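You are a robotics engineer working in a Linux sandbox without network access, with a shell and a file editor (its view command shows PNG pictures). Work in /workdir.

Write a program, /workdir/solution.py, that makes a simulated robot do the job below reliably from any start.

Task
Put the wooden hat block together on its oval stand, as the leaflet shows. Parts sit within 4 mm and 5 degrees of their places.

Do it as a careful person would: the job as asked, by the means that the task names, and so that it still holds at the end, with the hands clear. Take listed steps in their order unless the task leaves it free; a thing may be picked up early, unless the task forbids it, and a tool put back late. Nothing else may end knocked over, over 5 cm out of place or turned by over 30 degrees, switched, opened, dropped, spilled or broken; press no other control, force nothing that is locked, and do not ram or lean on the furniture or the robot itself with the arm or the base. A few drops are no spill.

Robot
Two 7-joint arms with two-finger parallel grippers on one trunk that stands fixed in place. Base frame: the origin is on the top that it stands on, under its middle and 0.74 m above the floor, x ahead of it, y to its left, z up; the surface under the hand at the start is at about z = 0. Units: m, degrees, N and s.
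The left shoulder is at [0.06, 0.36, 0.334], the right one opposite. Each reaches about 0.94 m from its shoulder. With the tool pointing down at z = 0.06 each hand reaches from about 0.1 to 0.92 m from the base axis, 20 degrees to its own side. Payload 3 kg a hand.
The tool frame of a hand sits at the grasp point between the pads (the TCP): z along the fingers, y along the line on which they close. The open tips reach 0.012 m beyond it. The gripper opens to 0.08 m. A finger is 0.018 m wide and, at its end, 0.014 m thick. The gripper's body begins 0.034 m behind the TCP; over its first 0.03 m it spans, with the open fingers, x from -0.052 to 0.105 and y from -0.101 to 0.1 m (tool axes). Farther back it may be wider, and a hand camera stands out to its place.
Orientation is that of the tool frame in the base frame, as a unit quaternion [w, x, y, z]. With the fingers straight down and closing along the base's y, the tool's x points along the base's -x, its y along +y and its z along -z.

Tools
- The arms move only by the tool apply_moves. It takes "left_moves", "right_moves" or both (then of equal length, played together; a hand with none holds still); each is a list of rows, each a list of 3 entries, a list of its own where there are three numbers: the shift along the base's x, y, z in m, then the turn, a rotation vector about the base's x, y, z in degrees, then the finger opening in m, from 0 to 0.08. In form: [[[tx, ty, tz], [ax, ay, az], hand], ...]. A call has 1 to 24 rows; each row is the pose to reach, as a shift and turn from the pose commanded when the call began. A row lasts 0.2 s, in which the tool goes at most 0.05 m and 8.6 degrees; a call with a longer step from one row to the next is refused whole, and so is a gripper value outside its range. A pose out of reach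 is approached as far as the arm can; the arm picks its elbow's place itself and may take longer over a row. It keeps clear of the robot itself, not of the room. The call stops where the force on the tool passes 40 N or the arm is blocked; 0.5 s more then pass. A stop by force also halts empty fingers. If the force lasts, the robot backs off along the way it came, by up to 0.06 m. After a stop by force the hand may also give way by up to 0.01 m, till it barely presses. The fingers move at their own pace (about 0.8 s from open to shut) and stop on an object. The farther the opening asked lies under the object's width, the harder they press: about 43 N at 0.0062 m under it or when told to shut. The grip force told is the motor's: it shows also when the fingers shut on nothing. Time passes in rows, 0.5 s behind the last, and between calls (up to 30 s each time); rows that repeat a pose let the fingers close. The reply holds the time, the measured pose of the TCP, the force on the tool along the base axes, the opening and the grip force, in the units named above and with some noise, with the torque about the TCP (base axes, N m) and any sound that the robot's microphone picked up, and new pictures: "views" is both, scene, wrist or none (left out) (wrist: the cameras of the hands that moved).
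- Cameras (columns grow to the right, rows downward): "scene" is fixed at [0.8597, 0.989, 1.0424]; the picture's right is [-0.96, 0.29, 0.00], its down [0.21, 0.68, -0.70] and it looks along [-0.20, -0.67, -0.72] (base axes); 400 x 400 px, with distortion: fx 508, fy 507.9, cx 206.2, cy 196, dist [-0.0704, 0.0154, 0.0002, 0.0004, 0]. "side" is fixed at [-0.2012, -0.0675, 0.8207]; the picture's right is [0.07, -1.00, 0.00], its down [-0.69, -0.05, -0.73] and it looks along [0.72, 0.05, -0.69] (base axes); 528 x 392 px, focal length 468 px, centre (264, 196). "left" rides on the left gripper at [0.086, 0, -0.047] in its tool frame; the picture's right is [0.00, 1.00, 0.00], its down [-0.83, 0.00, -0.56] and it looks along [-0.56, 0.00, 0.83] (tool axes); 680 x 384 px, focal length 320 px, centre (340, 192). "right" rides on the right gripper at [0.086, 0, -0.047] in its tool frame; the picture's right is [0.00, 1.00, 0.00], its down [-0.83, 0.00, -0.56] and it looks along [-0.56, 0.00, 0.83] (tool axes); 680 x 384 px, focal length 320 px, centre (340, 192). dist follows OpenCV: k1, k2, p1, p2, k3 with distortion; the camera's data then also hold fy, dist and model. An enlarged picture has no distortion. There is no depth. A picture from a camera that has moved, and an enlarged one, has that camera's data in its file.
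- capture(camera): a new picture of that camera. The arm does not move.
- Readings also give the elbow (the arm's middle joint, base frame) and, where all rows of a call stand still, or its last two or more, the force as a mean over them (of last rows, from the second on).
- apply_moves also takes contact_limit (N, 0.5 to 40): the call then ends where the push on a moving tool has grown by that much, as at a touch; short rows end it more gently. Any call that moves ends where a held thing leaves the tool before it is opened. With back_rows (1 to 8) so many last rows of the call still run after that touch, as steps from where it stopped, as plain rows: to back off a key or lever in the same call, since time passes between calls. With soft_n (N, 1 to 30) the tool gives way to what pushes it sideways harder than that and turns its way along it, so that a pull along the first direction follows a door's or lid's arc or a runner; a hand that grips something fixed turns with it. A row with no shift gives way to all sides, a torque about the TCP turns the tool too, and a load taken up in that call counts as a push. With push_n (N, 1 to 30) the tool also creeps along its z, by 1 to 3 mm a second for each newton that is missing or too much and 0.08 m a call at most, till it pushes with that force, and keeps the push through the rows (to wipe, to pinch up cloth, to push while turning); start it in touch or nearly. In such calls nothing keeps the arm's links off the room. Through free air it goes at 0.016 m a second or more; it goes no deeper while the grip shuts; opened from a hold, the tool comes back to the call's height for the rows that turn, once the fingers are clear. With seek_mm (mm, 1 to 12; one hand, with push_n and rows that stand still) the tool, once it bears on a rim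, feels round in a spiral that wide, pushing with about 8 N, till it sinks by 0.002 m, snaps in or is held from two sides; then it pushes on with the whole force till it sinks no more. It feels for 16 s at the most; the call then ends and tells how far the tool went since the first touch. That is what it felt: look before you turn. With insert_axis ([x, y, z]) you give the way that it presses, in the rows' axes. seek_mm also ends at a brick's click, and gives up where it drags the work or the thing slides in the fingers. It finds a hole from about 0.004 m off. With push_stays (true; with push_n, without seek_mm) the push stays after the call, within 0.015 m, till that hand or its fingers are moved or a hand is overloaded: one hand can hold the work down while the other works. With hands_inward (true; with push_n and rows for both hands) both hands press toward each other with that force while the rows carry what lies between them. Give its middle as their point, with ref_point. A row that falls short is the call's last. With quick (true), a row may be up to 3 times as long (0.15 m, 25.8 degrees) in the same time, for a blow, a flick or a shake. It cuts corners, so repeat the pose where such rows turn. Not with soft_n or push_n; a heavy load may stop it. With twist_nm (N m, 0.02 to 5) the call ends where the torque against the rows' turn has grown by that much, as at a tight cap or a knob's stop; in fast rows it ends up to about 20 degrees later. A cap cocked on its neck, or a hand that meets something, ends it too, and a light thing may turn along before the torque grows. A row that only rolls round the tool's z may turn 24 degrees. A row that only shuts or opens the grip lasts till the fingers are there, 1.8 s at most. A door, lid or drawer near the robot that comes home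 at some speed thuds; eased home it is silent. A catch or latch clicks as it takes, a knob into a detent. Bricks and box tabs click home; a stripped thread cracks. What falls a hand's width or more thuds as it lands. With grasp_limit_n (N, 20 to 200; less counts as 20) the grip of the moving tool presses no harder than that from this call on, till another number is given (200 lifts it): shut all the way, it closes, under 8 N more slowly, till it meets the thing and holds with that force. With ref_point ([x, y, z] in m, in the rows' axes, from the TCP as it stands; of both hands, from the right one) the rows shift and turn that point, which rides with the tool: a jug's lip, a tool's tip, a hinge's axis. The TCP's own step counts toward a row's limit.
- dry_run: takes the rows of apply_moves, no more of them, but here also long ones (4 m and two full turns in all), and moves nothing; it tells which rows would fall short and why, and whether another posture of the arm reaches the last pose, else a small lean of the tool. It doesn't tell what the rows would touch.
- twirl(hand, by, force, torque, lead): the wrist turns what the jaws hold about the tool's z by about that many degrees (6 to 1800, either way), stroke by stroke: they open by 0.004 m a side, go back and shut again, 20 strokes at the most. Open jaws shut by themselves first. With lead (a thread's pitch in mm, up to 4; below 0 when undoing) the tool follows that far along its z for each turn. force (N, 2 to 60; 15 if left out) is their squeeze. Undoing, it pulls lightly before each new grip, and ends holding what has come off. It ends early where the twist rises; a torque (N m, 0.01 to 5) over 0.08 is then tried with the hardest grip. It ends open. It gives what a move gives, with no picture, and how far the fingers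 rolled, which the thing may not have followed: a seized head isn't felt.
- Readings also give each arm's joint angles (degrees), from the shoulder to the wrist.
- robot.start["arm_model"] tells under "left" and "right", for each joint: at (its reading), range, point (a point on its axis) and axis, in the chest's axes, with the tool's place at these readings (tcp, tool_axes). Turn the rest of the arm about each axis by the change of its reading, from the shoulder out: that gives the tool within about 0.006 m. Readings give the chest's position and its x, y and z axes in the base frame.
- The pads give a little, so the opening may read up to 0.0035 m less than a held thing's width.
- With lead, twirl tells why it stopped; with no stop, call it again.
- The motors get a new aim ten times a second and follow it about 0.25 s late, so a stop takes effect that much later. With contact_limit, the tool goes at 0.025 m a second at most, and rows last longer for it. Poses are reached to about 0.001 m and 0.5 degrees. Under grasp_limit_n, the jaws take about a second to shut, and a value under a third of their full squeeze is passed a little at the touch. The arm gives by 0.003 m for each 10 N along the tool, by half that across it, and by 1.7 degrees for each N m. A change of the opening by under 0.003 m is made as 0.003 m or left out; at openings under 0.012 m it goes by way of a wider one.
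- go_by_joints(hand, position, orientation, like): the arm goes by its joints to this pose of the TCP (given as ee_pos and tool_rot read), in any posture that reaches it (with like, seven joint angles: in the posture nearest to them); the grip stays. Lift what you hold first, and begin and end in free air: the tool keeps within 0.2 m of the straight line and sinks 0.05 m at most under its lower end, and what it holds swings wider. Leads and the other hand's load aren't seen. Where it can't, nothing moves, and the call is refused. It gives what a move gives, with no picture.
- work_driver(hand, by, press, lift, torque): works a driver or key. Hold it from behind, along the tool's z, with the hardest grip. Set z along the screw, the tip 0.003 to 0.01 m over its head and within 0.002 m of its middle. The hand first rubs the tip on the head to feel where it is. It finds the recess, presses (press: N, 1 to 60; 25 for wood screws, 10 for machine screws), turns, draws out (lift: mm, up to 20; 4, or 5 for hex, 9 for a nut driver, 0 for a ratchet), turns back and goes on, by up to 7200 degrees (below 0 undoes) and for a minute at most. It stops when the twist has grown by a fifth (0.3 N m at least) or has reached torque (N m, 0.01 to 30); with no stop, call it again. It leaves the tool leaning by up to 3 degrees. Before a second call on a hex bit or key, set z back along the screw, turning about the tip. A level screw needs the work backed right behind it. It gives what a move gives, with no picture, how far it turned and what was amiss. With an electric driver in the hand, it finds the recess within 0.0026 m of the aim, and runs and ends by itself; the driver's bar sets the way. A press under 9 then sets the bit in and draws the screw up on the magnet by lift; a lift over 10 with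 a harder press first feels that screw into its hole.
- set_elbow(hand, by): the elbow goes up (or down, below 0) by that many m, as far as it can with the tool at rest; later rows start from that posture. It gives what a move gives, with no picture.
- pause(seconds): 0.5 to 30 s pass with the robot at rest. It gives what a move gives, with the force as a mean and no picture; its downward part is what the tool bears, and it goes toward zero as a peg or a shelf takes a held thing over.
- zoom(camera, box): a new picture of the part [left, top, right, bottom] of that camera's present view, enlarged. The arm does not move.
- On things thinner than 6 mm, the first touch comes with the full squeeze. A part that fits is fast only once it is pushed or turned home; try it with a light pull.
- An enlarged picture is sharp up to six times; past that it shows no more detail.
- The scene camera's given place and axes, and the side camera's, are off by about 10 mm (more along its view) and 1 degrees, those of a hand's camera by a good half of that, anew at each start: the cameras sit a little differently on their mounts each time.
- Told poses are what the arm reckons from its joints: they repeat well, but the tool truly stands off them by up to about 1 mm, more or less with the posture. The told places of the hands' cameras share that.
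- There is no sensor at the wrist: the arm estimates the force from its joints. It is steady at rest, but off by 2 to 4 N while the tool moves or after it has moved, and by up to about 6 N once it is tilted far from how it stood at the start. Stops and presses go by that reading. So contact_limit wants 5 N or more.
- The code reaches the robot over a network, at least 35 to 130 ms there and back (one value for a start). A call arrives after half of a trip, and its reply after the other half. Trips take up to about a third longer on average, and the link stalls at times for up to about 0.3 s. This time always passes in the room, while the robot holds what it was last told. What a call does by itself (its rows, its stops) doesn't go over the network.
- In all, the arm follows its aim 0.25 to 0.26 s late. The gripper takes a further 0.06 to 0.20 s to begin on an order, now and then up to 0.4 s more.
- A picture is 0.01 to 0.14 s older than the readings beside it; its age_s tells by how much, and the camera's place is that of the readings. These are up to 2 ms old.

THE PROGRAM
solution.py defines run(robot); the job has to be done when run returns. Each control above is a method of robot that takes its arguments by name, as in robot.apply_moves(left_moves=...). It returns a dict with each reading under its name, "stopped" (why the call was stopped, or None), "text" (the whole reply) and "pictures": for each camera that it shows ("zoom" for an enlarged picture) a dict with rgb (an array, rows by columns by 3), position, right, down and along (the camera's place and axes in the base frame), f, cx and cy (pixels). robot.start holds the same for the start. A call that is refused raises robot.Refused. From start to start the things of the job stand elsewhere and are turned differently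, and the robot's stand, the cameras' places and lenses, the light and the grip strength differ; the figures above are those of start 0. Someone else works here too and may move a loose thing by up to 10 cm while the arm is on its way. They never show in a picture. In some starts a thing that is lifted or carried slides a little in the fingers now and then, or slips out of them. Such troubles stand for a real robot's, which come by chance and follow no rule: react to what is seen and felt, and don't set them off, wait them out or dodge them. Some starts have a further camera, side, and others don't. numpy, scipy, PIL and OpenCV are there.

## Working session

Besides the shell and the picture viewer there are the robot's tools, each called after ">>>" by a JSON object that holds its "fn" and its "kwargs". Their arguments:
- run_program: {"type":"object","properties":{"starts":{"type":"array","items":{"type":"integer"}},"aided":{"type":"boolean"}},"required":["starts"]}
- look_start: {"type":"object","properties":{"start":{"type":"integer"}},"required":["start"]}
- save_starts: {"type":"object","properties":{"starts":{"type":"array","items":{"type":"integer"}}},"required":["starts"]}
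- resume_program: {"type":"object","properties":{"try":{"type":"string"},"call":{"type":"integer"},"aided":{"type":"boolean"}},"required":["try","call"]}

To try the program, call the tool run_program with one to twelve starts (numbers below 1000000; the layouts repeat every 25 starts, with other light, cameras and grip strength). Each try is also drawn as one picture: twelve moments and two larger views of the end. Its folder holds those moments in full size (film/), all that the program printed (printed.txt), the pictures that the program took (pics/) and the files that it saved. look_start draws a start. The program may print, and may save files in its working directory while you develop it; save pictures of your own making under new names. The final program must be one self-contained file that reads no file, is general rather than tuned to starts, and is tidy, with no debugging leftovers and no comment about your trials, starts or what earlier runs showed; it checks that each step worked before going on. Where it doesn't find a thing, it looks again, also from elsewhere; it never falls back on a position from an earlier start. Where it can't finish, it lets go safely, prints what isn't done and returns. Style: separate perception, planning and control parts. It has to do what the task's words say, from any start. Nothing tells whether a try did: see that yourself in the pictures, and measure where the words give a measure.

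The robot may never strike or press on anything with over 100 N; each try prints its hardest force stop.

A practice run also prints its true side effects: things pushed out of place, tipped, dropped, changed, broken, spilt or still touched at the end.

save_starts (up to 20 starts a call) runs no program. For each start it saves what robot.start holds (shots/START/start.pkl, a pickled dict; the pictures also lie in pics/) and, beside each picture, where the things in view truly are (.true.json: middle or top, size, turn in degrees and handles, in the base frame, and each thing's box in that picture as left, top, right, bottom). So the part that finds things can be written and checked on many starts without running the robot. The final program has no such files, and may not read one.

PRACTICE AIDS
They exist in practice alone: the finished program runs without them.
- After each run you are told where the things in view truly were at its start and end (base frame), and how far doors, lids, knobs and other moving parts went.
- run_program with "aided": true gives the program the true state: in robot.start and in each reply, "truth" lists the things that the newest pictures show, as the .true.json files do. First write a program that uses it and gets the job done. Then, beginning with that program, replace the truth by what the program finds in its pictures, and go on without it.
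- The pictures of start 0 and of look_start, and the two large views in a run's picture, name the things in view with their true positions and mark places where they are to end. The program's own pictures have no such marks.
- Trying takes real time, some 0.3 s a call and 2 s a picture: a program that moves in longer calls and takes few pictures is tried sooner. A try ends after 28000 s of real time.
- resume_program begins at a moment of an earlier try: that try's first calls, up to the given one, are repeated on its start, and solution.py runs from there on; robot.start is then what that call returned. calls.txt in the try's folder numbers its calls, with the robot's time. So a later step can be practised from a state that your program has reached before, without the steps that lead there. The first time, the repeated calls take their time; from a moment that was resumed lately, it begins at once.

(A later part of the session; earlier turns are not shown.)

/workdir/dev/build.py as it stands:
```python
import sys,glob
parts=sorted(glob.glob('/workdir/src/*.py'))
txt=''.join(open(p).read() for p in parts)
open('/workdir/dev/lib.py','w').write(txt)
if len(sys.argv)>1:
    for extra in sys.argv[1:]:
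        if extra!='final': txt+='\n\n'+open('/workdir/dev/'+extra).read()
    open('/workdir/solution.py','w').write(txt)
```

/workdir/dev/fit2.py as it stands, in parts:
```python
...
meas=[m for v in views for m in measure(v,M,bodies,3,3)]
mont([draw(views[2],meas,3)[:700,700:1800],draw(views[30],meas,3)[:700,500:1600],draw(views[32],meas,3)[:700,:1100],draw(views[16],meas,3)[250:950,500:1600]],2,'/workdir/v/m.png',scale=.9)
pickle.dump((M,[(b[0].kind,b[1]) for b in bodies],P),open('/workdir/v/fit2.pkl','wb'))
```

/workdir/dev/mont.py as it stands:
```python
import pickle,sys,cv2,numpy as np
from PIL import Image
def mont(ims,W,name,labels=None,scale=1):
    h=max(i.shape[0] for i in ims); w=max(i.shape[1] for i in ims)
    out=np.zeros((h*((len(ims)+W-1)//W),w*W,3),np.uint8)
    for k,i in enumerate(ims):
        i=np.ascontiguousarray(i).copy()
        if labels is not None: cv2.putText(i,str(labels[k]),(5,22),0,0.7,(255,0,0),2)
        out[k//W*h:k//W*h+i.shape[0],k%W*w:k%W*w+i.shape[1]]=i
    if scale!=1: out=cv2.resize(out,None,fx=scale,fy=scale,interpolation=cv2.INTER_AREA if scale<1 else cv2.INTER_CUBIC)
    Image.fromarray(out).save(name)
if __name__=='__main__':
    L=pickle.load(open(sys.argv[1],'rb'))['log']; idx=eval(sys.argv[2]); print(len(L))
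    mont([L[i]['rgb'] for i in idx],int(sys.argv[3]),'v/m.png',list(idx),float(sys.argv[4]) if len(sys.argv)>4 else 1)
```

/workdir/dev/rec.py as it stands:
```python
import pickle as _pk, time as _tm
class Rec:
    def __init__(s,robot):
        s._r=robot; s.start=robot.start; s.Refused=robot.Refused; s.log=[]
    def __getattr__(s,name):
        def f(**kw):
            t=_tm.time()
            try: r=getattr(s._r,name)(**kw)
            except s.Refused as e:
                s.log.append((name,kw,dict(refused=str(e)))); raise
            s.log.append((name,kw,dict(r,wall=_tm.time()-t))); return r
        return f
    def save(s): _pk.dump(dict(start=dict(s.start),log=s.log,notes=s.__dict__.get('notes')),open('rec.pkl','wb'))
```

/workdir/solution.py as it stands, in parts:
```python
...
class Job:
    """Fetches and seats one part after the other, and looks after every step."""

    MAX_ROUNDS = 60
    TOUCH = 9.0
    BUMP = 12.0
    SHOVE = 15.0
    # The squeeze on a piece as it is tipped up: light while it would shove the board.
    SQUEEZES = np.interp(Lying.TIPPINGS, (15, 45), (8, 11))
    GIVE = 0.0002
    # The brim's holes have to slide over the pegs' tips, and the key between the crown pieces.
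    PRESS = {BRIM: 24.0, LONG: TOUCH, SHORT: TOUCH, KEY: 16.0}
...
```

>>> {"fn": "run_program", "kwargs": {"starts": [37,38,39,40,42,43,44,46]}}

```text
start 37: the program ran to its end; ended at 434 s after 254 calls; force stops 0; side effects: none; picture: runs/039_start37/film.png
truly, at the start (base frame, m): oval block stand middle [0.524, 0.081, 0.03], turned 89.0 degrees; brim half middle [0.521, -0.128, 0.026], turned -91.0 degrees; brim half middle [0.564, -0.331, 0.026], turned -78.0 degrees; long crown piece middle [0.357, 0.396, 0.061], turned -133.0 degrees; long crown piece middle [0.485, 0.392, 0.063], turned -90.0 degrees; short crown piece middle [0.65, 0.281, 0.063], turned 168.0 degrees; short crown piece middle [0.618, 0.355, 0.063], turned 86.0 degrees; key piece middle [0.649, 0.484, 0.073], turned 140.0 degrees; hat board middle [0.524, 0.081, 0.006], turned 89.0 degrees; leaflet middle [0.21, 0.027, 0.133], turned 83.0 degrees
truly, at the end (base frame, m): oval block stand middle [0.525, 0.081, 0.03], turned 89.0 degrees; brim half middle [0.524, 0.014, 0.042], turned -91.0 degrees; brim half middle [0.526, 0.147, 0.042], turned 89.0 degrees; long crown piece middle [0.475, 0.081, 0.079], turned 89.0 degrees; long crown piece middle [0.576, 0.079, 0.079], turned -91.0 degrees; short crown piece middle [0.525, 0.017, 0.079], turned -91.0 degrees; short crown piece middle [0.527, 0.145, 0.079], turned 89.0 degrees; key piece middle [0.526, 0.08, 0.089], turned 89.0 degrees; yellow scrap tray middle [0.48, -0.655, 0.013], turned 90.0 degrees
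Setback: the short crown piece slipped out of the fingers
Setback: the key piece slipped out of the fingers
The hat block is put together.

start 38: the program ran to its end; ended at 558 s after 306 calls; force stops 0; side effects: none; picture: runs/039_start38/film.png
truly, at the start (base frame, m): oval block stand middle [0.522, -0.115, 0.03], turned 91.0 degrees; brim half middle [0.525, -0.323, 0.026], turned -89.0 degrees; brim half middle [0.518, -0.537, 0.025], turned 36.0 degrees; long crown piece middle [0.377, 0.196, 0.063], turned 117.0 degrees; long crown piece middle [0.503, 0.16, 0.063], turned 89.0 degrees; short crown piece middle [0.659, 0.076, 0.063], turned -81.0 degrees; short crown piece middle [0.608, 0.161, 0.063], turned 88.0 degrees; key piece middle [0.662, 0.252, 0.073], turned 88.0 degrees; hat board middle [0.522, -0.115, 0.006], turned 91.0 degrees; leaflet middle [0.162, -0.01, 0.133], turned 90.0 degrees
truly, at the end (base frame, m): oval block stand middle [0.522, -0.115, 0.03], turned 91.0 degrees; brim half middle [0.523, -0.182, 0.042], turned -89.0 degrees; brim half middle [0.521, -0.048, 0.042], turned 91.0 degrees; long crown piece middle [0.472, -0.115, 0.079], turned 91.0 degrees; long crown piece middle [0.573, -0.115, 0.079], turned -89.0 degrees; short crown piece middle [0.523, -0.179, 0.079], turned -90.0 degrees; short crown piece middle [0.522, -0.051, 0.079], turned 91.0 degrees; key piece middle [0.523, -0.115, 0.089], turned -90.0 degrees
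Setback: the long crown piece slipped out of the fingers
Setback: the key piece slipped out of the fingers
Setback: the key piece slipped out of the fingers
The hat block is put together.

start 39: the program ran to its end; ended at 462 s after 264 calls; force stops 0; side effects: none; picture: runs/039_start39/film.png
truly, at the start (base frame, m): oval block stand middle [0.523, 0.073, 0.03], turned 91.0 degrees; brim half middle [0.525, -0.135, 0.026], turned -89.0 degrees; brim half middle [0.524, -0.332, 0.026], turned -73.0 degrees; long crown piece middle [0.375, 0.351, 0.063], turned -9.0 degrees; long crown piece middle [0.506, 0.348, 0.063], turned 89.0 degrees; short crown piece middle [0.607, 0.264, 0.063], turned 95.0 degrees; short crown piece middle [0.658, 0.37, 0.063], turned 2.0 degrees; key piece middle [0.61, 0.464, 0.073], turned -107.0 degrees; hat board middle [0.523, 0.073, 0.006], turned 91.0 degrees; leaflet middle [0.209, -0.039, 0.133], turned 98.0 degrees
truly, at the end (base frame, m): oval block stand middle [0.524, 0.073, 0.03], turned 91.0 degrees; brim half middle [0.524, 0.006, 0.042], turned -89.0 degrees; brim half middle [0.523, 0.14, 0.042], turned 90.0 degrees; long crown piece middle [0.574, 0.073, 0.079], turned -89.0 degrees; long crown piece middle [0.473, 0.073, 0.079], turned 91.0 degrees; short crown piece middle [0.525, 0.009, 0.079], turned -89.0 degrees; short crown piece middle [0.522, 0.137, 0.079], turned 90.0 degrees; key piece middle [0.523, 0.073, 0.089], turned -90.0 degrees; yellow scrap tray middle [0.48, -0.655, 0.013], turned 90.0 degrees
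Setback: the short crown piece slipped out of the fingers
Setback: the key piece slipped out of the fingers
The hat block is put together.

start 40: the program ran to its end; ended at 468 s after 254 calls; force stops 0; side effects: none; picture: runs/039_start40/film.png
truly, at the start (base frame, m): oval block stand middle [0.439, -0.007, 0.03], turned 133.0 degrees; brim half middle [0.581, -0.159, 0.026], turned -47.0 degrees; brim half middle [0.757, -0.267, 0.026], turned 114.0 degrees; long crown piece middle [0.164, 0.086, 0.063], turned -24.0 degrees; long crown piece middle [0.24, 0.184, 0.063], turned 131.0 degrees; short crown piece middle [0.412, 0.245, 0.063], turned -53.0 degrees; short crown piece middle [0.346, 0.292, 0.063], turned -98.0 degrees; key piece middle [0.267, 0.376, 0.073], turned -25.0 degrees; yellow scrap tray middle [0.944, -0.548, 0.013], turned 135.0 degrees; black heel tip middle [1.025, -0.409, 0.005], turned 129.0 degrees; hat board middle [0.439, -0.007, 0.006], turned 133.0 degrees
truly, at the end (base frame, m): oval block stand middle [0.439, -0.007, 0.03], turned 133.0 degrees; brim half middle [0.485, -0.055, 0.042], turned -47.0 degrees; brim half middle [0.393, 0.043, 0.042], turned 133.0 degrees; long crown piece middle [0.476, 0.029, 0.079], turned -46.0 degrees; long crown piece middle [0.402, -0.041, 0.079], turned 134.0 degrees; short crown piece middle [0.395, 0.041, 0.079], turned 133.0 degrees; short crown piece middle [0.483, -0.053, 0.079], turned -46.0 degrees; key piece middle [0.439, -0.006, 0.089], turned -47.0 degrees; leaflet middle [0.254, -0.298, 0.133], turned 137.0 degrees
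Setback: the brim half slipped out of the fingers
Setback: the long crown piece slipped out of the fingers
The hat block is put together.

start 42: the program ran to its end; ended at 351 s after 202 calls; force stops 0; side effects: none; picture: runs/039_start42/film.png
truly, at the start (base frame, m): oval block stand middle [0.536, -0.034, 0.03], turned -5.0 degrees; brim half middle [0.496, -0.241, 0.026], turned -94.0 degrees; brim half middle [0.487, -0.366, 0.026], turned -94.0 degrees; long crown piece middle [0.327, 0.119, 0.052], turned -108.0 degrees; long crown piece middle [0.514, 0.243, 0.063], turned 84.0 degrees; short crown piece middle [0.648, 0.156, 0.063], turned -118.0 degrees; short crown piece middle [0.619, 0.235, 0.063], turned 83.0 degrees; key piece middle [0.638, 0.349, 0.073], turned 69.0 degrees; hat board middle [0.51, -0.033, 0.006], turned 86.0 degrees; leaflet middle [0.166, -0.034, 0.133], turned 90.0 degrees
truly, at the end (base frame, m): oval block stand middle [0.536, -0.035, 0.03], turned -5.0 degrees; brim half middle [0.47, -0.029, 0.042], turned 175.0 degrees; brim half middle [0.603, -0.04, 0.042], turned -5.0 degrees; long crown piece middle [0.532, -0.085, 0.079], turned 175.0 degrees; long crown piece middle [0.541, 0.016, 0.079], turned -5.0 degrees; short crown piece middle [0.473, -0.029, 0.079], turned 175.0 degrees; short crown piece middle [0.6, -0.04, 0.079], turned -5.0 degrees; key piece middle [0.536, -0.035, 0.089], turned -5.0 degrees
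The hat block is put together.

start 43: the program ran to its end; ended at 406 s after 219 calls; force stops 0; side effects: none; picture: runs/039_start43/film.png
truly, at the start (base frame, m): oval block stand middle [0.514, 0.078, 0.03], turned 89.0 degrees; brim half middle [0.511, -0.13, 0.026], turned -91.0 degrees; brim half middle [0.456, -0.298, 0.026], turned -90.0 degrees; long crown piece middle [0.382, 0.319, 0.063], turned 76.0 degrees; long crown piece middle [0.502, 0.353, 0.063], turned 87.0 degrees; short crown piece middle [0.601, 0.267, 0.063], turned 93.0 degrees; short crown piece middle [0.607, 0.352, 0.063], turned 86.0 degrees; key piece middle [0.604, 0.48, 0.073], turned -37.0 degrees; hat board middle [0.514, 0.078, 0.006], turned 89.0 degrees
truly, at the end (base frame, m): oval block stand middle [0.514, 0.078, 0.03], turned 89.0 degrees; brim half middle [0.514, 0.011, 0.042], turned -91.0 degrees; brim half middle [0.515, 0.145, 0.042], turned 89.0 degrees; long crown piece middle [0.464, 0.079, 0.079], turned 90.0 degrees; long crown piece middle [0.565, 0.078, 0.079], turned -90.0 degrees; short crown piece middle [0.514, 0.014, 0.079], turned -90.0 degrees; short crown piece middle [0.515, 0.142, 0.079], turned 89.0 degrees; key piece middle [0.515, 0.078, 0.089], turned -90.0 degrees; yellow scrap tray middle [0.48, -0.655, 0.013], turned 90.0 degrees
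Setback: the brim half is no longer where it was
The hat block is put together.

start 44: the program ran to its end; ended at 1060 s after 568 calls; force stops 0; side effects: none; picture: runs/039_start44/film.png
truly, at the start (base frame, m): oval block stand middle [0.532, 0.07, 0.03], turned 91.0 degrees; brim half middle [0.535, -0.139, 0.026], turned -89.0 degrees; brim half middle [0.536, -0.265, 0.026], turned -89.0 degrees; long crown piece middle [0.393, 0.331, 0.063], turned 42.0 degrees; long crown piece middle [0.514, 0.345, 0.063], turned 89.0 degrees; short crown piece middle [0.648, 0.274, 0.063], turned -61.0 degrees; short crown piece middle [0.646, 0.357, 0.063], turned -101.0 degrees; key piece middle [0.586, 0.56, 0.025], turned -35.0 degrees; hat board middle [0.532, 0.07, 0.006], turned 91.0 degrees
truly, at the end (base frame, m): oval block stand middle [0.533, 0.07, 0.03], turned 91.0 degrees; brim half middle [0.534, 0.003, 0.042], turned -89.0 degrees; brim half middle [0.533, 0.137, 0.042], turned 91.0 degrees; long crown piece middle [0.478, -0.244, 0.063], turned 0.0 degrees; long crown piece middle [0.584, 0.07, 0.079], turned -90.0 degrees; short crown piece middle [0.534, 0.006, 0.079], turned -90.0 degrees; short crown piece middle [0.567, 0.289, 0.063], turned 90.0 degrees; key piece middle [0.604, 0.449, 0.036], turned -54.0 degrees; yellow scrap tray middle [0.48, -0.655, 0.013], turned 90.0 degrees
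ool got
Setback: the right hand met something: stopped in row 3 (right hand): the force on the tool changed by as much as was asked; the commanded pose now lies on the row's line, as far along as the tool got
Setback: the right hand met something: stopped in row 3 (right hand): the force on the tool changed by as much as was asked; the commanded pose now lies on the row's line, as far along as the tool got
Setback: the right hand met something: stopped in row 3 (right hand): the force on the tool changed by as much as was asked; the commanded pose now lies on the row's line, as far along as the tool got
Setback: the right hand met something: stopped in row 3 (right hand): the force on the tool changed by as much as was asked; the commanded pose now lies on the row's line, as far along as the tool got
Setback: the right hand met something: stopped in row 3 (right hand): the force on the tool changed by as much as was asked; the commanded pose now lies on the row's line, as far along as the tool got
Setback: the right hand met something: stopped in row 3 (right hand): the force on the tool changed by as much as was asked; the commanded pose now lies on the row's line, as far along as the tool got
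Setback: the right hand met something: stopped in row 3 (right hand): the force on the tool changed by as much as was asked; the commanded pose now lies on the row's line, as far along as the tool got
Setback: the left hand met something: stopped in row 3 (left hand): the force on the tool changed by as much as was asked; the commanded pose now lies on the row's line, as far along as the tool got
Setback: the left hand met something: stopped in row 3 (left hand): the force on the tool changed by as much as was asked; the commanded pose now lies on the row's line, as far along as the tool got
Setback: the left hand met something: stopped in row 2 (left hand): the force on the tool changed by as much as was asked; the commanded pose now lies on the row's line, as far along as the tool got
Setback: the left hand met something: stopped in row 3 (left hand): the force on the tool changed by as much as was asked; the commanded pose now lies on the row's line, as far along as the tool got
Setback: the left hand met something: stopped in row 3 (left hand): the force on the tool changed by as much as was asked; the commanded pose now lies on the row's line, as far along as the tool got
Not done: too many setbacks. Not in place: long crown piece, short crown piece, key piece

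start 46: the program ran to its end; ended at 403 s after 231 calls; force stops 0; side effects: none; picture: runs/039_start46/film.png
truly, at the start (base frame, m): oval block stand middle [0.544, -0.088, 0.03], turned 90.0 degrees; brim half middle [0.544, -0.296, 0.026], turned -90.0 degrees; brim half middle [0.543, -0.422, 0.026], turned -90.0 degrees; long crown piece middle [0.408, 0.215, 0.063], turned 120.0 degrees; long crown piece middle [0.529, 0.187, 0.063], turned 88.0 degrees; short crown piece middle [0.654, 0.111, 0.063], turned -173.0 degrees; short crown piece middle [0.632, 0.22, 0.063], turned 30.0 degrees; key piece middle [0.538, 0.391, 0.025], turned -3.0 degrees; hat board middle [0.544, -0.088, 0.006], turned 90.0 degrees
truly, at the end (base frame, m): oval block stand middle [0.544, -0.088, 0.03], turned 90.0 degrees; brim half middle [0.544, -0.155, 0.042], turned -90.0 degrees; brim half middle [0.544, -0.021, 0.042], turned 90.0 degrees; long crown piece middle [0.493, -0.088, 0.079], turned 89.0 degrees; long crown piece middle [0.594, -0.088, 0.079], turned -90.0 degrees; short crown piece middle [0.543, -0.152, 0.079], turned -90.0 degrees; short crown piece middle [0.544, -0.024, 0.079], turned 90.0 degrees; key piece middle [0.544, -0.087, 0.089], turned -91.0 degrees
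The hat block is put together.
```

View /workdir/runs/039_start44/film.png

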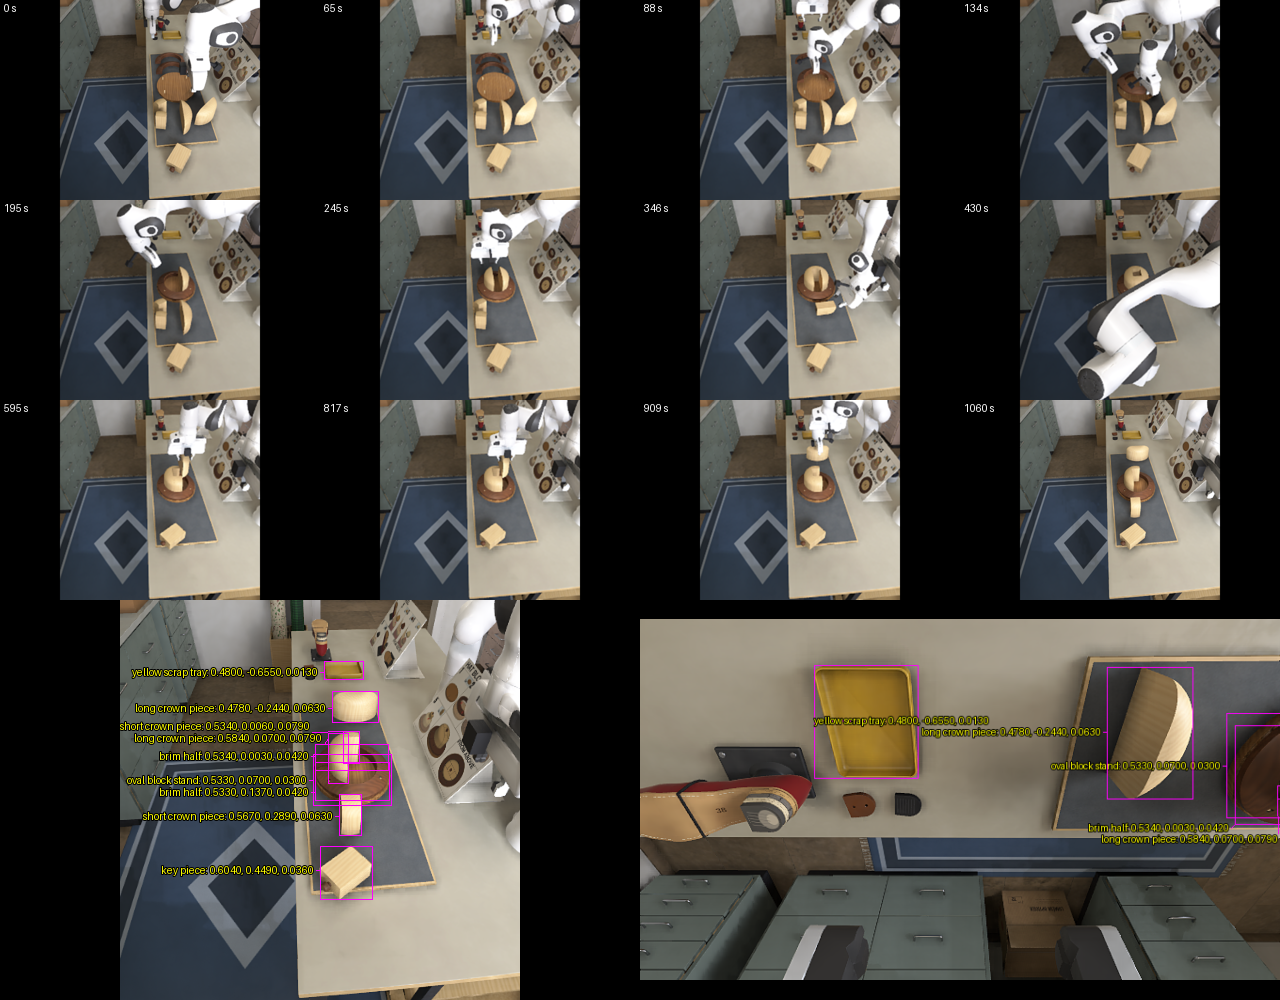

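```bash
cd /workdir/runs/039_start44; cut -c1-110 printed.txt | uniq -c; wc -l calls.txt; head -5 calls.txt | cut -c1-300; ls pics | wc -l; ls pics | head -5
```

```text
      1 Setback: the short crown piece slipped out of the fingers
      1 Setback: the key piece slipped out of the fingers
     29 Setback: the right hand met something: stopped in row 3 (right hand): the force on the tool changed by as much
      2 Setback: the left hand met something: stopped in row 3 (left hand): the force on the tool changed by as much a
      1 Setback: the left hand met something: stopped in row 2 (left hand): the force on the tool changed by as much a
      2 Setback: the left hand met something: stopped in row 3 (left hand): the force on the tool changed by as much a
      1 Not done: too many setbacks. Not in place: long crown piece, short crown piece, key piece
568 calls.txt
1 1.5 s go_by_joints
2 3.9 s go_by_joints
3 5.7 s go_by_joints
4 5.9 s capture
5 8.2 s go_by_joints
386
000_left.json
000_left.png
000_right.json
000_right.png
000_scene.json
```

```bash
cd /workdir/runs/039_start44; awk '$2>400 && $2<610' calls.txt | awk '{printf "%s:%s:%s ", $1,int($2),substr($4,1,3)}'; echo; ls pics/*.png | sed 's/pics\///; s/.png//' | tr '\n' ' ' | cut -c1-3000; cat pics/$(ls pics | grep json | tail -1)
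```

```text
203:400:app 204:402:app 205:405:go_ 206:405:cap 207:405:zoo 208:408:app 209:408:cap 210:408:zoo 211:409:app 212:414:app 213:415:app 214:416:app 215:418:app 216:420:app 217:420:cap 218:420:zoo 219:426:go_ 220:430:go_ 221:430:cap 222:436:app 223:436:cap 224:439:app 225:441:app 226:442:app 227:442:cap 228:448:app 229:449:app 230:451:go_ 231:453:go_ 232:453:cap 233:455:go_ 234:455:cap 235:461:go_ 236:461:cap 237:463:go_ 238:463:cap 239:466:go_ 240:472:go_ 241:472:cap 242:475:app 243:475:cap 244:479:app 245:480:app 246:481:app 247:482:cap 248:485:app 249:488:go_ 250:488:cap 251:489:zoo 252:492:app 253:493:app 254:497:go_ 255:498:app 256:501:go_ 257:502:cap 258:502:zoo 259:505:app 260:506:app 261:510:go_ 262:511:app 263:514:go_ 264:515:cap 265:515:zoo 266:518:app 267:519:app 268:523:go_ 269:524:app 270:527:go_ 271:528:cap 272:528:zoo 273:531:app 274:533:app 275:536:go_ 276:537:app 277:541:go_ 278:541:cap 279:541:zoo 280:545:app 281:545:app 282:549:go_ 283:553:app 284:556:go_ 285:556:cap 286:556:zoo 287:563:app 288:563:cap 289:563:zoo 290:564:app 291:566:app 292:567:app 293:570:app 294:570:cap 295:570:zoo 296:574:go_ 297:575:go_ 298:575:cap 299:578:app 300:579:cap 301:582:app 302:583:app 303:584:app 304:584:cap 305:590:app 306:594:app 307:597:go_ 308:598:cap 309:598:zoo 310:601:app 311:601:app 312:605:go_ 313:606:app 
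000_left 000_right 000_scene 000_side 005_left 007_left 010_left 012_left 016_right 018_right 021_right 023_right 028_left 031_left 036_left 040_left 041_zoom 043_left 044_zoom 054_left 055_zoom 059_right 062_right 067_right 074_right 075_zoom 077_right 078_zoom 087_right 088_zoom 093_right 096_right 100_right 105_right 106_zoom 108_right 109_zoom 117_right 118_zoom 122_left 124_left 129_left 135_left 136_zoom 138_left 139_zoom 147_left 148_zoom 152_left 154_left 158_left 163_left 164_zoom 166_left 167_zoom 175_left 176_zoom 179_left 182_left 186_left 193_left 195_left 197_left 200_left 203_right 206_right 210_right 215_right 216_zoom 218_right 219_zoom 224_right 225_zoom 230_right 232_right 236_right 240_right 241_zoom 244_right 245_zoom 252_right 253_zoom 257_left 259_left 263_left 269_left 271_left 273_left 275_left 278_right 280_right 285_right 288_right 289_zoom 295_right 296_zoom 303_right 304_zoom 310_right 311_zoom 318_right 319_zoom 325_right 326_zoom 329_right 330_zoom 335_right 336_zoom 339_right 341_right 345_right 350_right 351_zoom 357_right 358_zoom 364_right 365_zoom 372_right 373_zoom 379_right 380_zoom 386_right 387_zoom 394_right 395_zoom 401_right 402_zoom 408_right 409_zoom 416_right 417_zoom 423_right 424_zoom 431_right 432_zoom 438_right 439_zoom 445_right 446_zoom 452_right 453_zoom 460_right 461_zoom 467_right 468_zoom 474_right 475_zoom 482_right 483_zoom 489_right 490_zoom 496_right 497_zoom 503_right 504_zoom 511_right 512_zoom 518_right 519_zoom 525_right 526_zoom 528_right 529_zoom 535_right 536_zoom 539_left 541_left 545_left 549_left 550_zoom 556_left 557_zoom 564_left 565_zoom 571_left 572_zoom 578_left 579_zoom 585_left 586_zoom 588_left 589_zoom 595_left 596_zoom 599_left 601_left 605_left 608_left 609_zoom 611_left 612_zoom 617_left 618_zoom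 
{"position": [0.491, 0.0059, 0.3379], "right": [-0.9656, 0.2602, -0.0], "down": [0.1493, 0.5542, 0.8188], "along": [0.2131, 0.7907, -0.5741], "f": 532.6, "cx": 342.5, "cy": 171.2, "age_s": 0.046}
```

```bash
cd /workdir/runs/039_start44/pics; python - <<'E'
import cv2,numpy as np
def mont(names,out,w=400,cols=4):
    ims=[]
    for n in names:
        im=cv2.imread(n+'.png'); s=min(w/im.shape[1],w*0.6/im.shape[0]); im=cv2.resize(im,None,fx=s,fy=s,interpolation=cv2.INTER_AREA)
        c=np.zeros((int(w*.6)+1,w+1,3),np.uint8); c[:im.shape[0],:im.shape[1]]=im; cv2.putText(c,n,(3,14),0,.5,(0,255,255),1); ims.append(c)
    while len(ims)%cols: ims.append(0*ims[0])
    cv2.imwrite(out,np.vstack([np.hstack(ims[i:i+cols]) for i in range(0,len(ims),cols)]))
mont('257_left 263_left 269_left 275_left 278_right 280_right 285_right 288_right 289_zoom 295_right 296_zoom 303_right 304_zoom 329_right 330_zoom 335_right 336_zoom 339_right 345_right 351_zoom'.split(),'/workdir/v/m.png')
E
```

```text
(no output)
```

View /workdir/v/m.png

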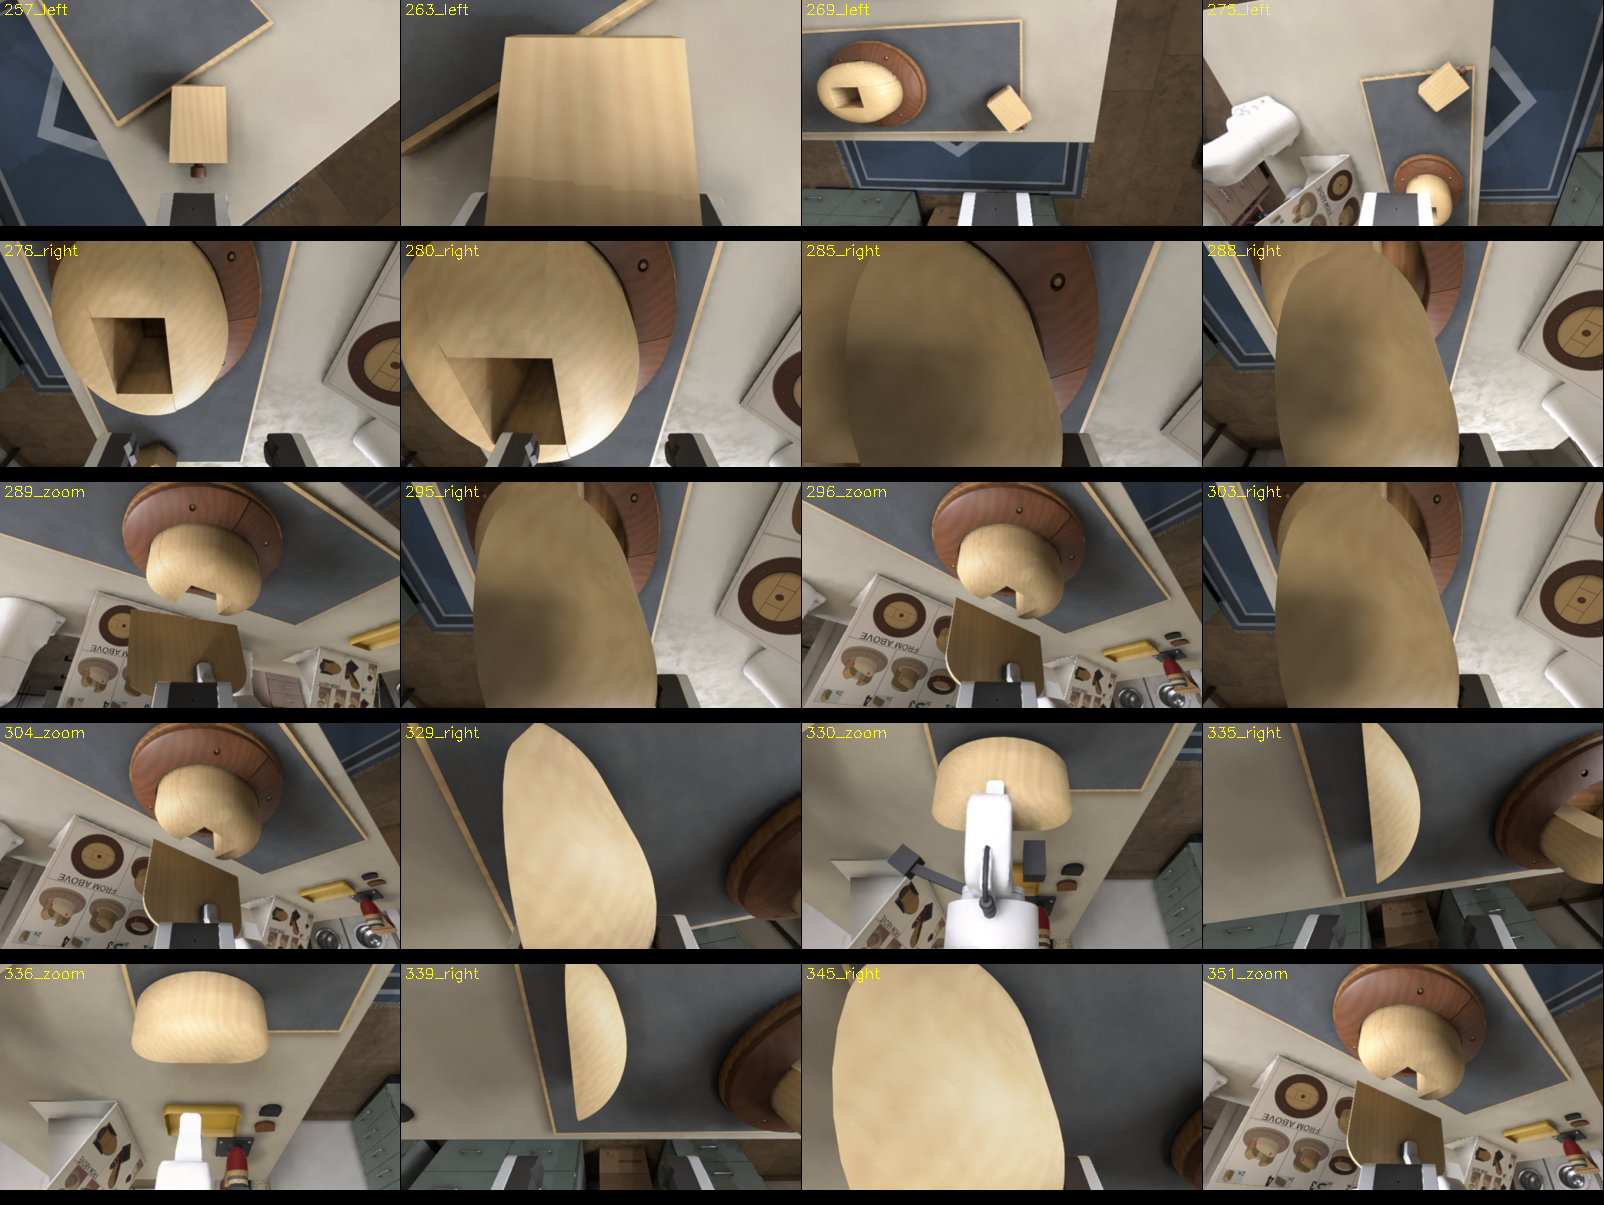

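```bash
cd /workdir/dev; export OMP_NUM_THREADS=1 OPENBLAS_NUM_THREADS=1; python build.py rec.py log.py; sed -i 's/MAX_ROUNDS = 60/MAX_ROUNDS = 24/' ../solution.py; cat lc.sh t19.py
```

```text
#!/bin/bash
# lc.sh RUN FROM TO [width]
sed -n "$2,$3p" /workdir/runs/$1/log.txt | grep -v swing | sed 's/ -> /→/; s/, /,/g; s/clNone//; s/bo [0-9]* [0-9]*% [0-9.]* [0-9.]*|//; s/le [0-9]* [0-9]*% [0-9.]* [0-9.]*|//; s/ a\[[^]]*\]//; s/STOP.*changed by as.*/STOP/; s/ t[0-9]* / /; s/ [0-9.]*s / /' | cut -c1-${4:-130}
from tools import *
from PIL import Image
import sys
ims=[]
for a in sys.argv[1:]:
    run,call=a.split(':'); Ls=looks(run); i=[k for k,l in enumerate(Ls) if l[0]>=int(call)][0]
    vs=Ls[i][1](); things=Ls[i][2]; things=things+[t for t in Ls[i-1][2] if not any(t.shape is u.shape and gap_between(t.pose,u.pose)[0]<.03 for u in things)]
    print(a,[(t.shape.name[:2],c,round(s,2)) for t in things for c,s in [support(vs,t,things)] if c>15])
    ims.append(draw(vs[0],things))
ims+=[0*ims[0]]*(len(ims)%2)
Image.fromarray(np.vstack([np.hstack(ims[i:i+2]) for i in range(0,len(ims),2)])).save('../v/m.png')
```

>>> {"fn": "run_program", "kwargs": {"starts": [44]}}

```text
start 44: the program ran to its end; ended at 567 s after 297 calls; force stops 0; side effects: none; picture: runs/040_start44/film.png
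truly, at the start (base frame, m): oval block stand middle [0.532, 0.07, 0.03], turned 91.0 degrees; brim half middle [0.535, -0.139, 0.026], turned -89.0 degrees; brim half middle [0.536, -0.265, 0.026], turned -89.0 degrees; long crown piece middle [0.393, 0.331, 0.063], turned 42.0 degrees; long crown piece middle [0.514, 0.345, 0.063], turned 89.0 degrees; short crown piece middle [0.648, 0.274, 0.063], turned -61.0 degrees; short crown piece middle [0.646, 0.357, 0.063], turned -101.0 degrees; key piece middle [0.586, 0.56, 0.025], turned -35.0 degrees; hat board middle [0.532, 0.07, 0.006], turned 91.0 degrees
truly, at the end (base frame, m): oval block stand middle [0.533, 0.07, 0.03], turned 90.0 degrees; brim half middle [0.534, 0.003, 0.042], turned -90.0 degrees; brim half middle [0.533, 0.136, 0.042], turned 90.0 degrees; long crown piece middle [0.482, 0.069, 0.079], turned 90.0 degrees; long crown piece middle [0.583, 0.068, 0.079], turned -90.0 degrees; short crown piece middle [0.533, 0.133, 0.079], turned 90.0 degrees; short crown piece middle [0.533, 0.006, 0.079], turned -90.0 degrees; key piece middle [0.59, 0.43, 0.073], turned -120.0 degrees; yellow scrap tray middle [0.48, -0.655, 0.013], turned 90.0 degrees
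Setback: the short crown piece slipped out of the fingers
Setback: the short crown piece slipped out of the fingers
Setback: the short crown piece slipped out of the fingers
Setback: the key piece slipped out of the fingers
Setback: the left hand met something: stopped in row 3 (left hand): the force on the tool changed by as much as was asked; the commanded pose now lies on the row's line, as far along as the tool got
Not done: too many setbacks. Not in place: key piece
```

```bash
cd /workdir/runs/040_start44; grep -n "SEATED\|PLAN\|search\|PRINT\|track [4-9]v" log.txt | cut -c1-230
```

```text
13:search 8v 16s missing []
14:PLAN 3.9s left br at [0.536, -0.138, 0.012] grasp [0.046, 0.0, 0.014] lean 0 seat True [0.535, 0.004, 0.027] q [49.0, 38.0, -0.0, 81.0, -0.0, 61.0, -131.0]
36:SEATED br 0.1 0.7 0.2|
37:PLAN 2.2s right br at [0.537, -0.265, 0.012] grasp [0.039, 0.033, 0.014] lean 0 seat True [0.533, 0.135, 0.027] q [6.0, 4.0, 0.0, 133.0, 0.0, 43.0, -17.0]
62:SEATED br -0.3 -0.4 -0.3|br 1.9 0.2 -0.1|
63:PLAN 0.5s right lo at [0.394, 0.332, 0.012] grasp [0.0, 0.0, 0.075] lean 0 seat True [0.483, 0.069, 0.027] q [64.0, 49.0, 0.0, 62.0, 0.0, 69.0, 22.0]
87:SEATED br -0.1 -0.2 -0.4|br 1.1 0.3 0.1|lo -0.2 0.6 0.2|
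88:PLAN 0.3s left lo at [0.515, 0.345, 0.012] grasp [0.0, 0.0, 0.075] lean 0 seat True [0.584, 0.07, 0.027] q [2.0, -5.0, -0.0, 144.0, 0.0, 40.0, 90.0]
112:SEATED br 0.7 -0.7 -0.6|br 0.2 0.4 -0.0|lo 1.6 0.3 -0.8|lo 0.8 0.2 0.1|
113:PLAN 0.9s left sh at [0.649, 0.275, 0.012] grasp [0.0, 0.0, 0.075] lean 0 seat True [0.533, 0.006, 0.027] q [8.0, 16.0, 0.0, 116.0, 0.0, 48.0, -143.0]
124:PRINT Setback: the short crown piece slipped out of the fingers
132:  track 4v 0.6s bo 682 97% 1.4 0.0|le 141 90% 0.6 0.1|st 278 81% 1.0 0.1|br 465 72% 0.3 0.0|br 270 67% 0.2 0.1|lo 244 88% 0.5 0.1|lo 186 88% 0.3 0.2|sh 155 87% 0.7 0.0|ke 202 86% 1.4 1.3|
133:search 4v 1s missing []
134:PLAN 0.8s left sh at [0.647, 0.358, 0.011] grasp [0.0, 0.0, 0.075] lean 0 seat True [0.534, 0.005, 0.027] q [0.0, 15.0, 0.0, 118.0, 0.0, 47.0, -11.0]
156:SEATED br 0.6 -0.4 -0.3|br 0.5 0.3 -0.2|lo 1.7 0.1 -0.4|lo 0.1 0.4 -0.6|sh 0.8 -1.2 -1.0|
157:PLAN 1.0s left sh at [0.476, 0.281, 0.038] grasp [0.006, 0.0, 0.073] lean 30 seat False [0.493, 0.363, 0.01] q [-28.0, 5.0, 1.0, 139.0, 53.0, 79.0, 33.0]
169:PRINT Setback: the short crown piece slipped out of the fingers
178:  track 4v 0.8s bo 709 98% 1.7 0.2|le 142 89% 0.3 0.2|st 280 79% 0.3 0.2|br 469 71% 0.5 0.2|br 222 67% 0.3 0.2|lo 213 84% 0.2 0.2|lo 174 88% 0.4 0.5|sh 131 55% 1.1 0.0|ke 202 87% 0.6 0.5|
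179:search 4v 1s missing []
180:PLAN 0.9s left sh at [0.478, 0.286, 0.038] grasp [0.006, 0.0, 0.073] lean 45 seat False [0.494, 0.362, 0.01] q [-21.0, -2.0, -1.0, 144.0, 48.0, 65.0, 41.0]
190:PRINT Setback: the short crown piece slipped out of the fingers
199:  track 4v 0.8s bo 708 98% 0.6 0.2|le 150 88% 0.2 0.1|st 278 80% 0.2 0.2|br 479 71% 0.3 0.0|br 225 69% 0.2 0.1|lo 211 85% 0.1 0.0|lo 172 90% 0.0 0.1|sh 132 61% 0.4 0.2|ke 202 86% 0.3 0.1|
200:search 4v 1s missing []
201:PLAN 0.8s left sh at [0.494, 0.3, 0.038] grasp [0.006, 0.0, 0.073] lean 45 seat False [0.494, 0.361, 0.01] q [-20.0, 14.0, 2.0, 121.0, 34.0, 79.0, 36.0]
221:SEATED br -0.0 0.1 0.3|br 2.3 0.9 0.0|lo 2.0 1.3 0.5|lo -0.9 0.2 -0.4|sh 2.6 1.2 -0.3|
222:PLAN 0.6s left sh at [0.494, 0.361, 0.011] grasp [0.0, 0.0, 0.075] lean 0 seat True [0.534, 0.134, 0.027] q [-0.0, -8.0, 0.0, 148.0, -0.0, 40.0, 60.0]
245:SEATED br 0.5 -1.0 -0.4|br 0.5 0.2 -0.4|lo 1.2 0.8 -0.7|lo 0.7 0.4 -0.7|sh 0.8 -0.2 -0.7|sh 0.4 -1.6 -0.7|
246:PLAN 1.5s left ke at [0.553, 0.511, 0.027] grasp [0.0, -0.012, 0.078] lean 45 seat False [0.632, 0.431, 0.009] q [-33.0, 50.0, 3.0, 62.0, 17.0, 111.0, 26.0]
257:PRINT Setback: the key piece slipped out of the fingers
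266:  track 4v 1.1s bo 708 92% 0.3 0.0|le 141 89% 0.6 0.3|st 280 79% 0.8 0.3|br 456 71% 0.1 0.3|br 224 69% 0.3 0.2|lo 186 72% 0.4 0.4|lo 159 83% 0.5 0.2|sh 126 51% 0.7 0.0|sh 112 69% 1.5 0.1|
267:search 4v 1s missing []
268:PLAN 0.7s left ke at [0.519, 0.401, 0.04] grasp [0.0, -0.012, 0.079] lean 35 seat False [0.592, 0.428, 0.009] q [-32.0, 36.0, 3.0, 90.0, 30.0, 104.0, 31.0]
282:PRINT Setback: the left hand met something: stopped in row 3 (left hand): the force on the tool changed by as much as was asked; the commanded pose now lies on the row's line, as far along as the tool got
290:PRINT Not done: too many setbacks. Not in place: key piece
```

```bash
cd /workdir/dev; cat tools.py
```

```text
import lib
from lib import *
import pickle,glob,json,time
from mont import mont
np.set_printoptions(precision=3,suppress=True,linewidth=160)
def load(path):
    D=pickle.load(open(path,'rb'))
    class R: start=D['start']
    body=Body(R); shots=[]; truth={}
    for i,(n,kw,r) in enumerate(D['log']):
        body.state={**body.state,**r}
        if n in('capture','zoom'):
            shots.append(dict(cam=kw['camera'],pic=r['pictures'][kw['camera'] if n=='capture' else 'zoom'],clouds=body.clouds('left')+body.clouds('right'),call=i+1,state=body.state))
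    return D,shots
def truths(D):
    seen={}
    for r in [D['start']]+[r for _,_,r in D['log']]:
        t=r.get('truth') or []
        if isinstance(t,dict): t=t.get('things',[])
        for x in t: seen[(x['name'],tuple(x['centre']))]=x
    return list(seen.values())
def from_truth(t):
    sh={'oval':STAND,'brim':BRIM,'long':LONG,'shor':SHORT,'key ':KEY,'hat ':BOARD,'leaf':getattr(lib,'LEAFLET',None)}.get(t['name'][:4])
    if not sh or (t['name'][:4]=='leaf' and t['centre'][1]<-.45): return None
    T=pose(t['centre'])@turn(Z,t['yaw'])
    if t['tilt']>60: T=T@turn(X,-90)
    return Estimate(sh,T@pose(-sh.middle))
def draw(v,things,S=1,reach=2):
    im=cv2.resize(np.uint8(np.clip(v.rgb*(0.6+0.4*v.clear[...,None]),0,1)*255),None,fx=S,fy=S,interpolation=cv2.INTER_CUBIC)
    for s in sight_all([v],things,things,reach):
        for u,m,w in zip(v.project(apply(s.thing.pose,s.points)),s.misses()/s.slack,s.weights):
            q=np.round((u+.5)*S-.5).astype(int); cv2.circle(im,(int(q[0]),int(q[1])),1,(0,255,0) if abs(m)<1 and w>.3 else (255,0,0) if w>.3 else (0,0,255),-1)
    return im
def looks(path):
    """(call, views, things) for each track of a logged run"""
    D,shots=load(path if path.endswith('.pkl') else f'../runs/{path}/rec.pkl'); out=[]
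    for call,n,poses,mounts,errs in D['notes']:
        sh=[x for x in shots if x['call']<=call][-n:]; M={h:Estimate(pose=m) for h,m in zip(HANDS,mounts)}
        def mk(sh=sh,M=M,errs=errs):
            vs=[View(x['pic'],M[x['cam']],x['clouds']) for x in sh]
            for v,e in zip(vs,errs): v.error.pose=e
            return vs
        out.append((call,mk,[Estimate(s,T) for s,T in zip((BOARD,LEAFLET,STAND)+LEAFLET_ORDER,poses) if T is not None]))
    return out
def job_at(run,call):
    """A Job in the state of a logged run after that call (scene of the last track before it)"""
    D=pickle.load(open(f'../runs/{run}/rec.pkl','rb'))
    class R: start=D['start']
    job=Job(R)
    for _,_,r in D['log'][:call]: job.body.state={**job.body.state,**r}
    c,n,poses,mounts,errs=[x for x in D['notes'] if x[0]<=call][-1]
    for t,T in zip(job.scene.things,poses): t.pose=T
    for m,T in zip(job.scene.mounts.values(),mounts): m.pose=T
    for h in HANDS:
        if 0.015<job.body.width(h) and job.body.state[h+'_finger_force']>15:
            T=job.body.tool(h); p=min([p for p in job.scene.parts if p.pose is not None],key=lambda p:p.shape.distance(apply(inverse(p.pose),T[:3,3][None]))[0])
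            G=inverse(p.pose)@T; job.hold=Hold(h,p,G,min(GRASPS[p.shape],key=lambda g:np.linalg.norm(twist_between(g.pose,G)*[10,10,10,1,1,1])))
    return job
```

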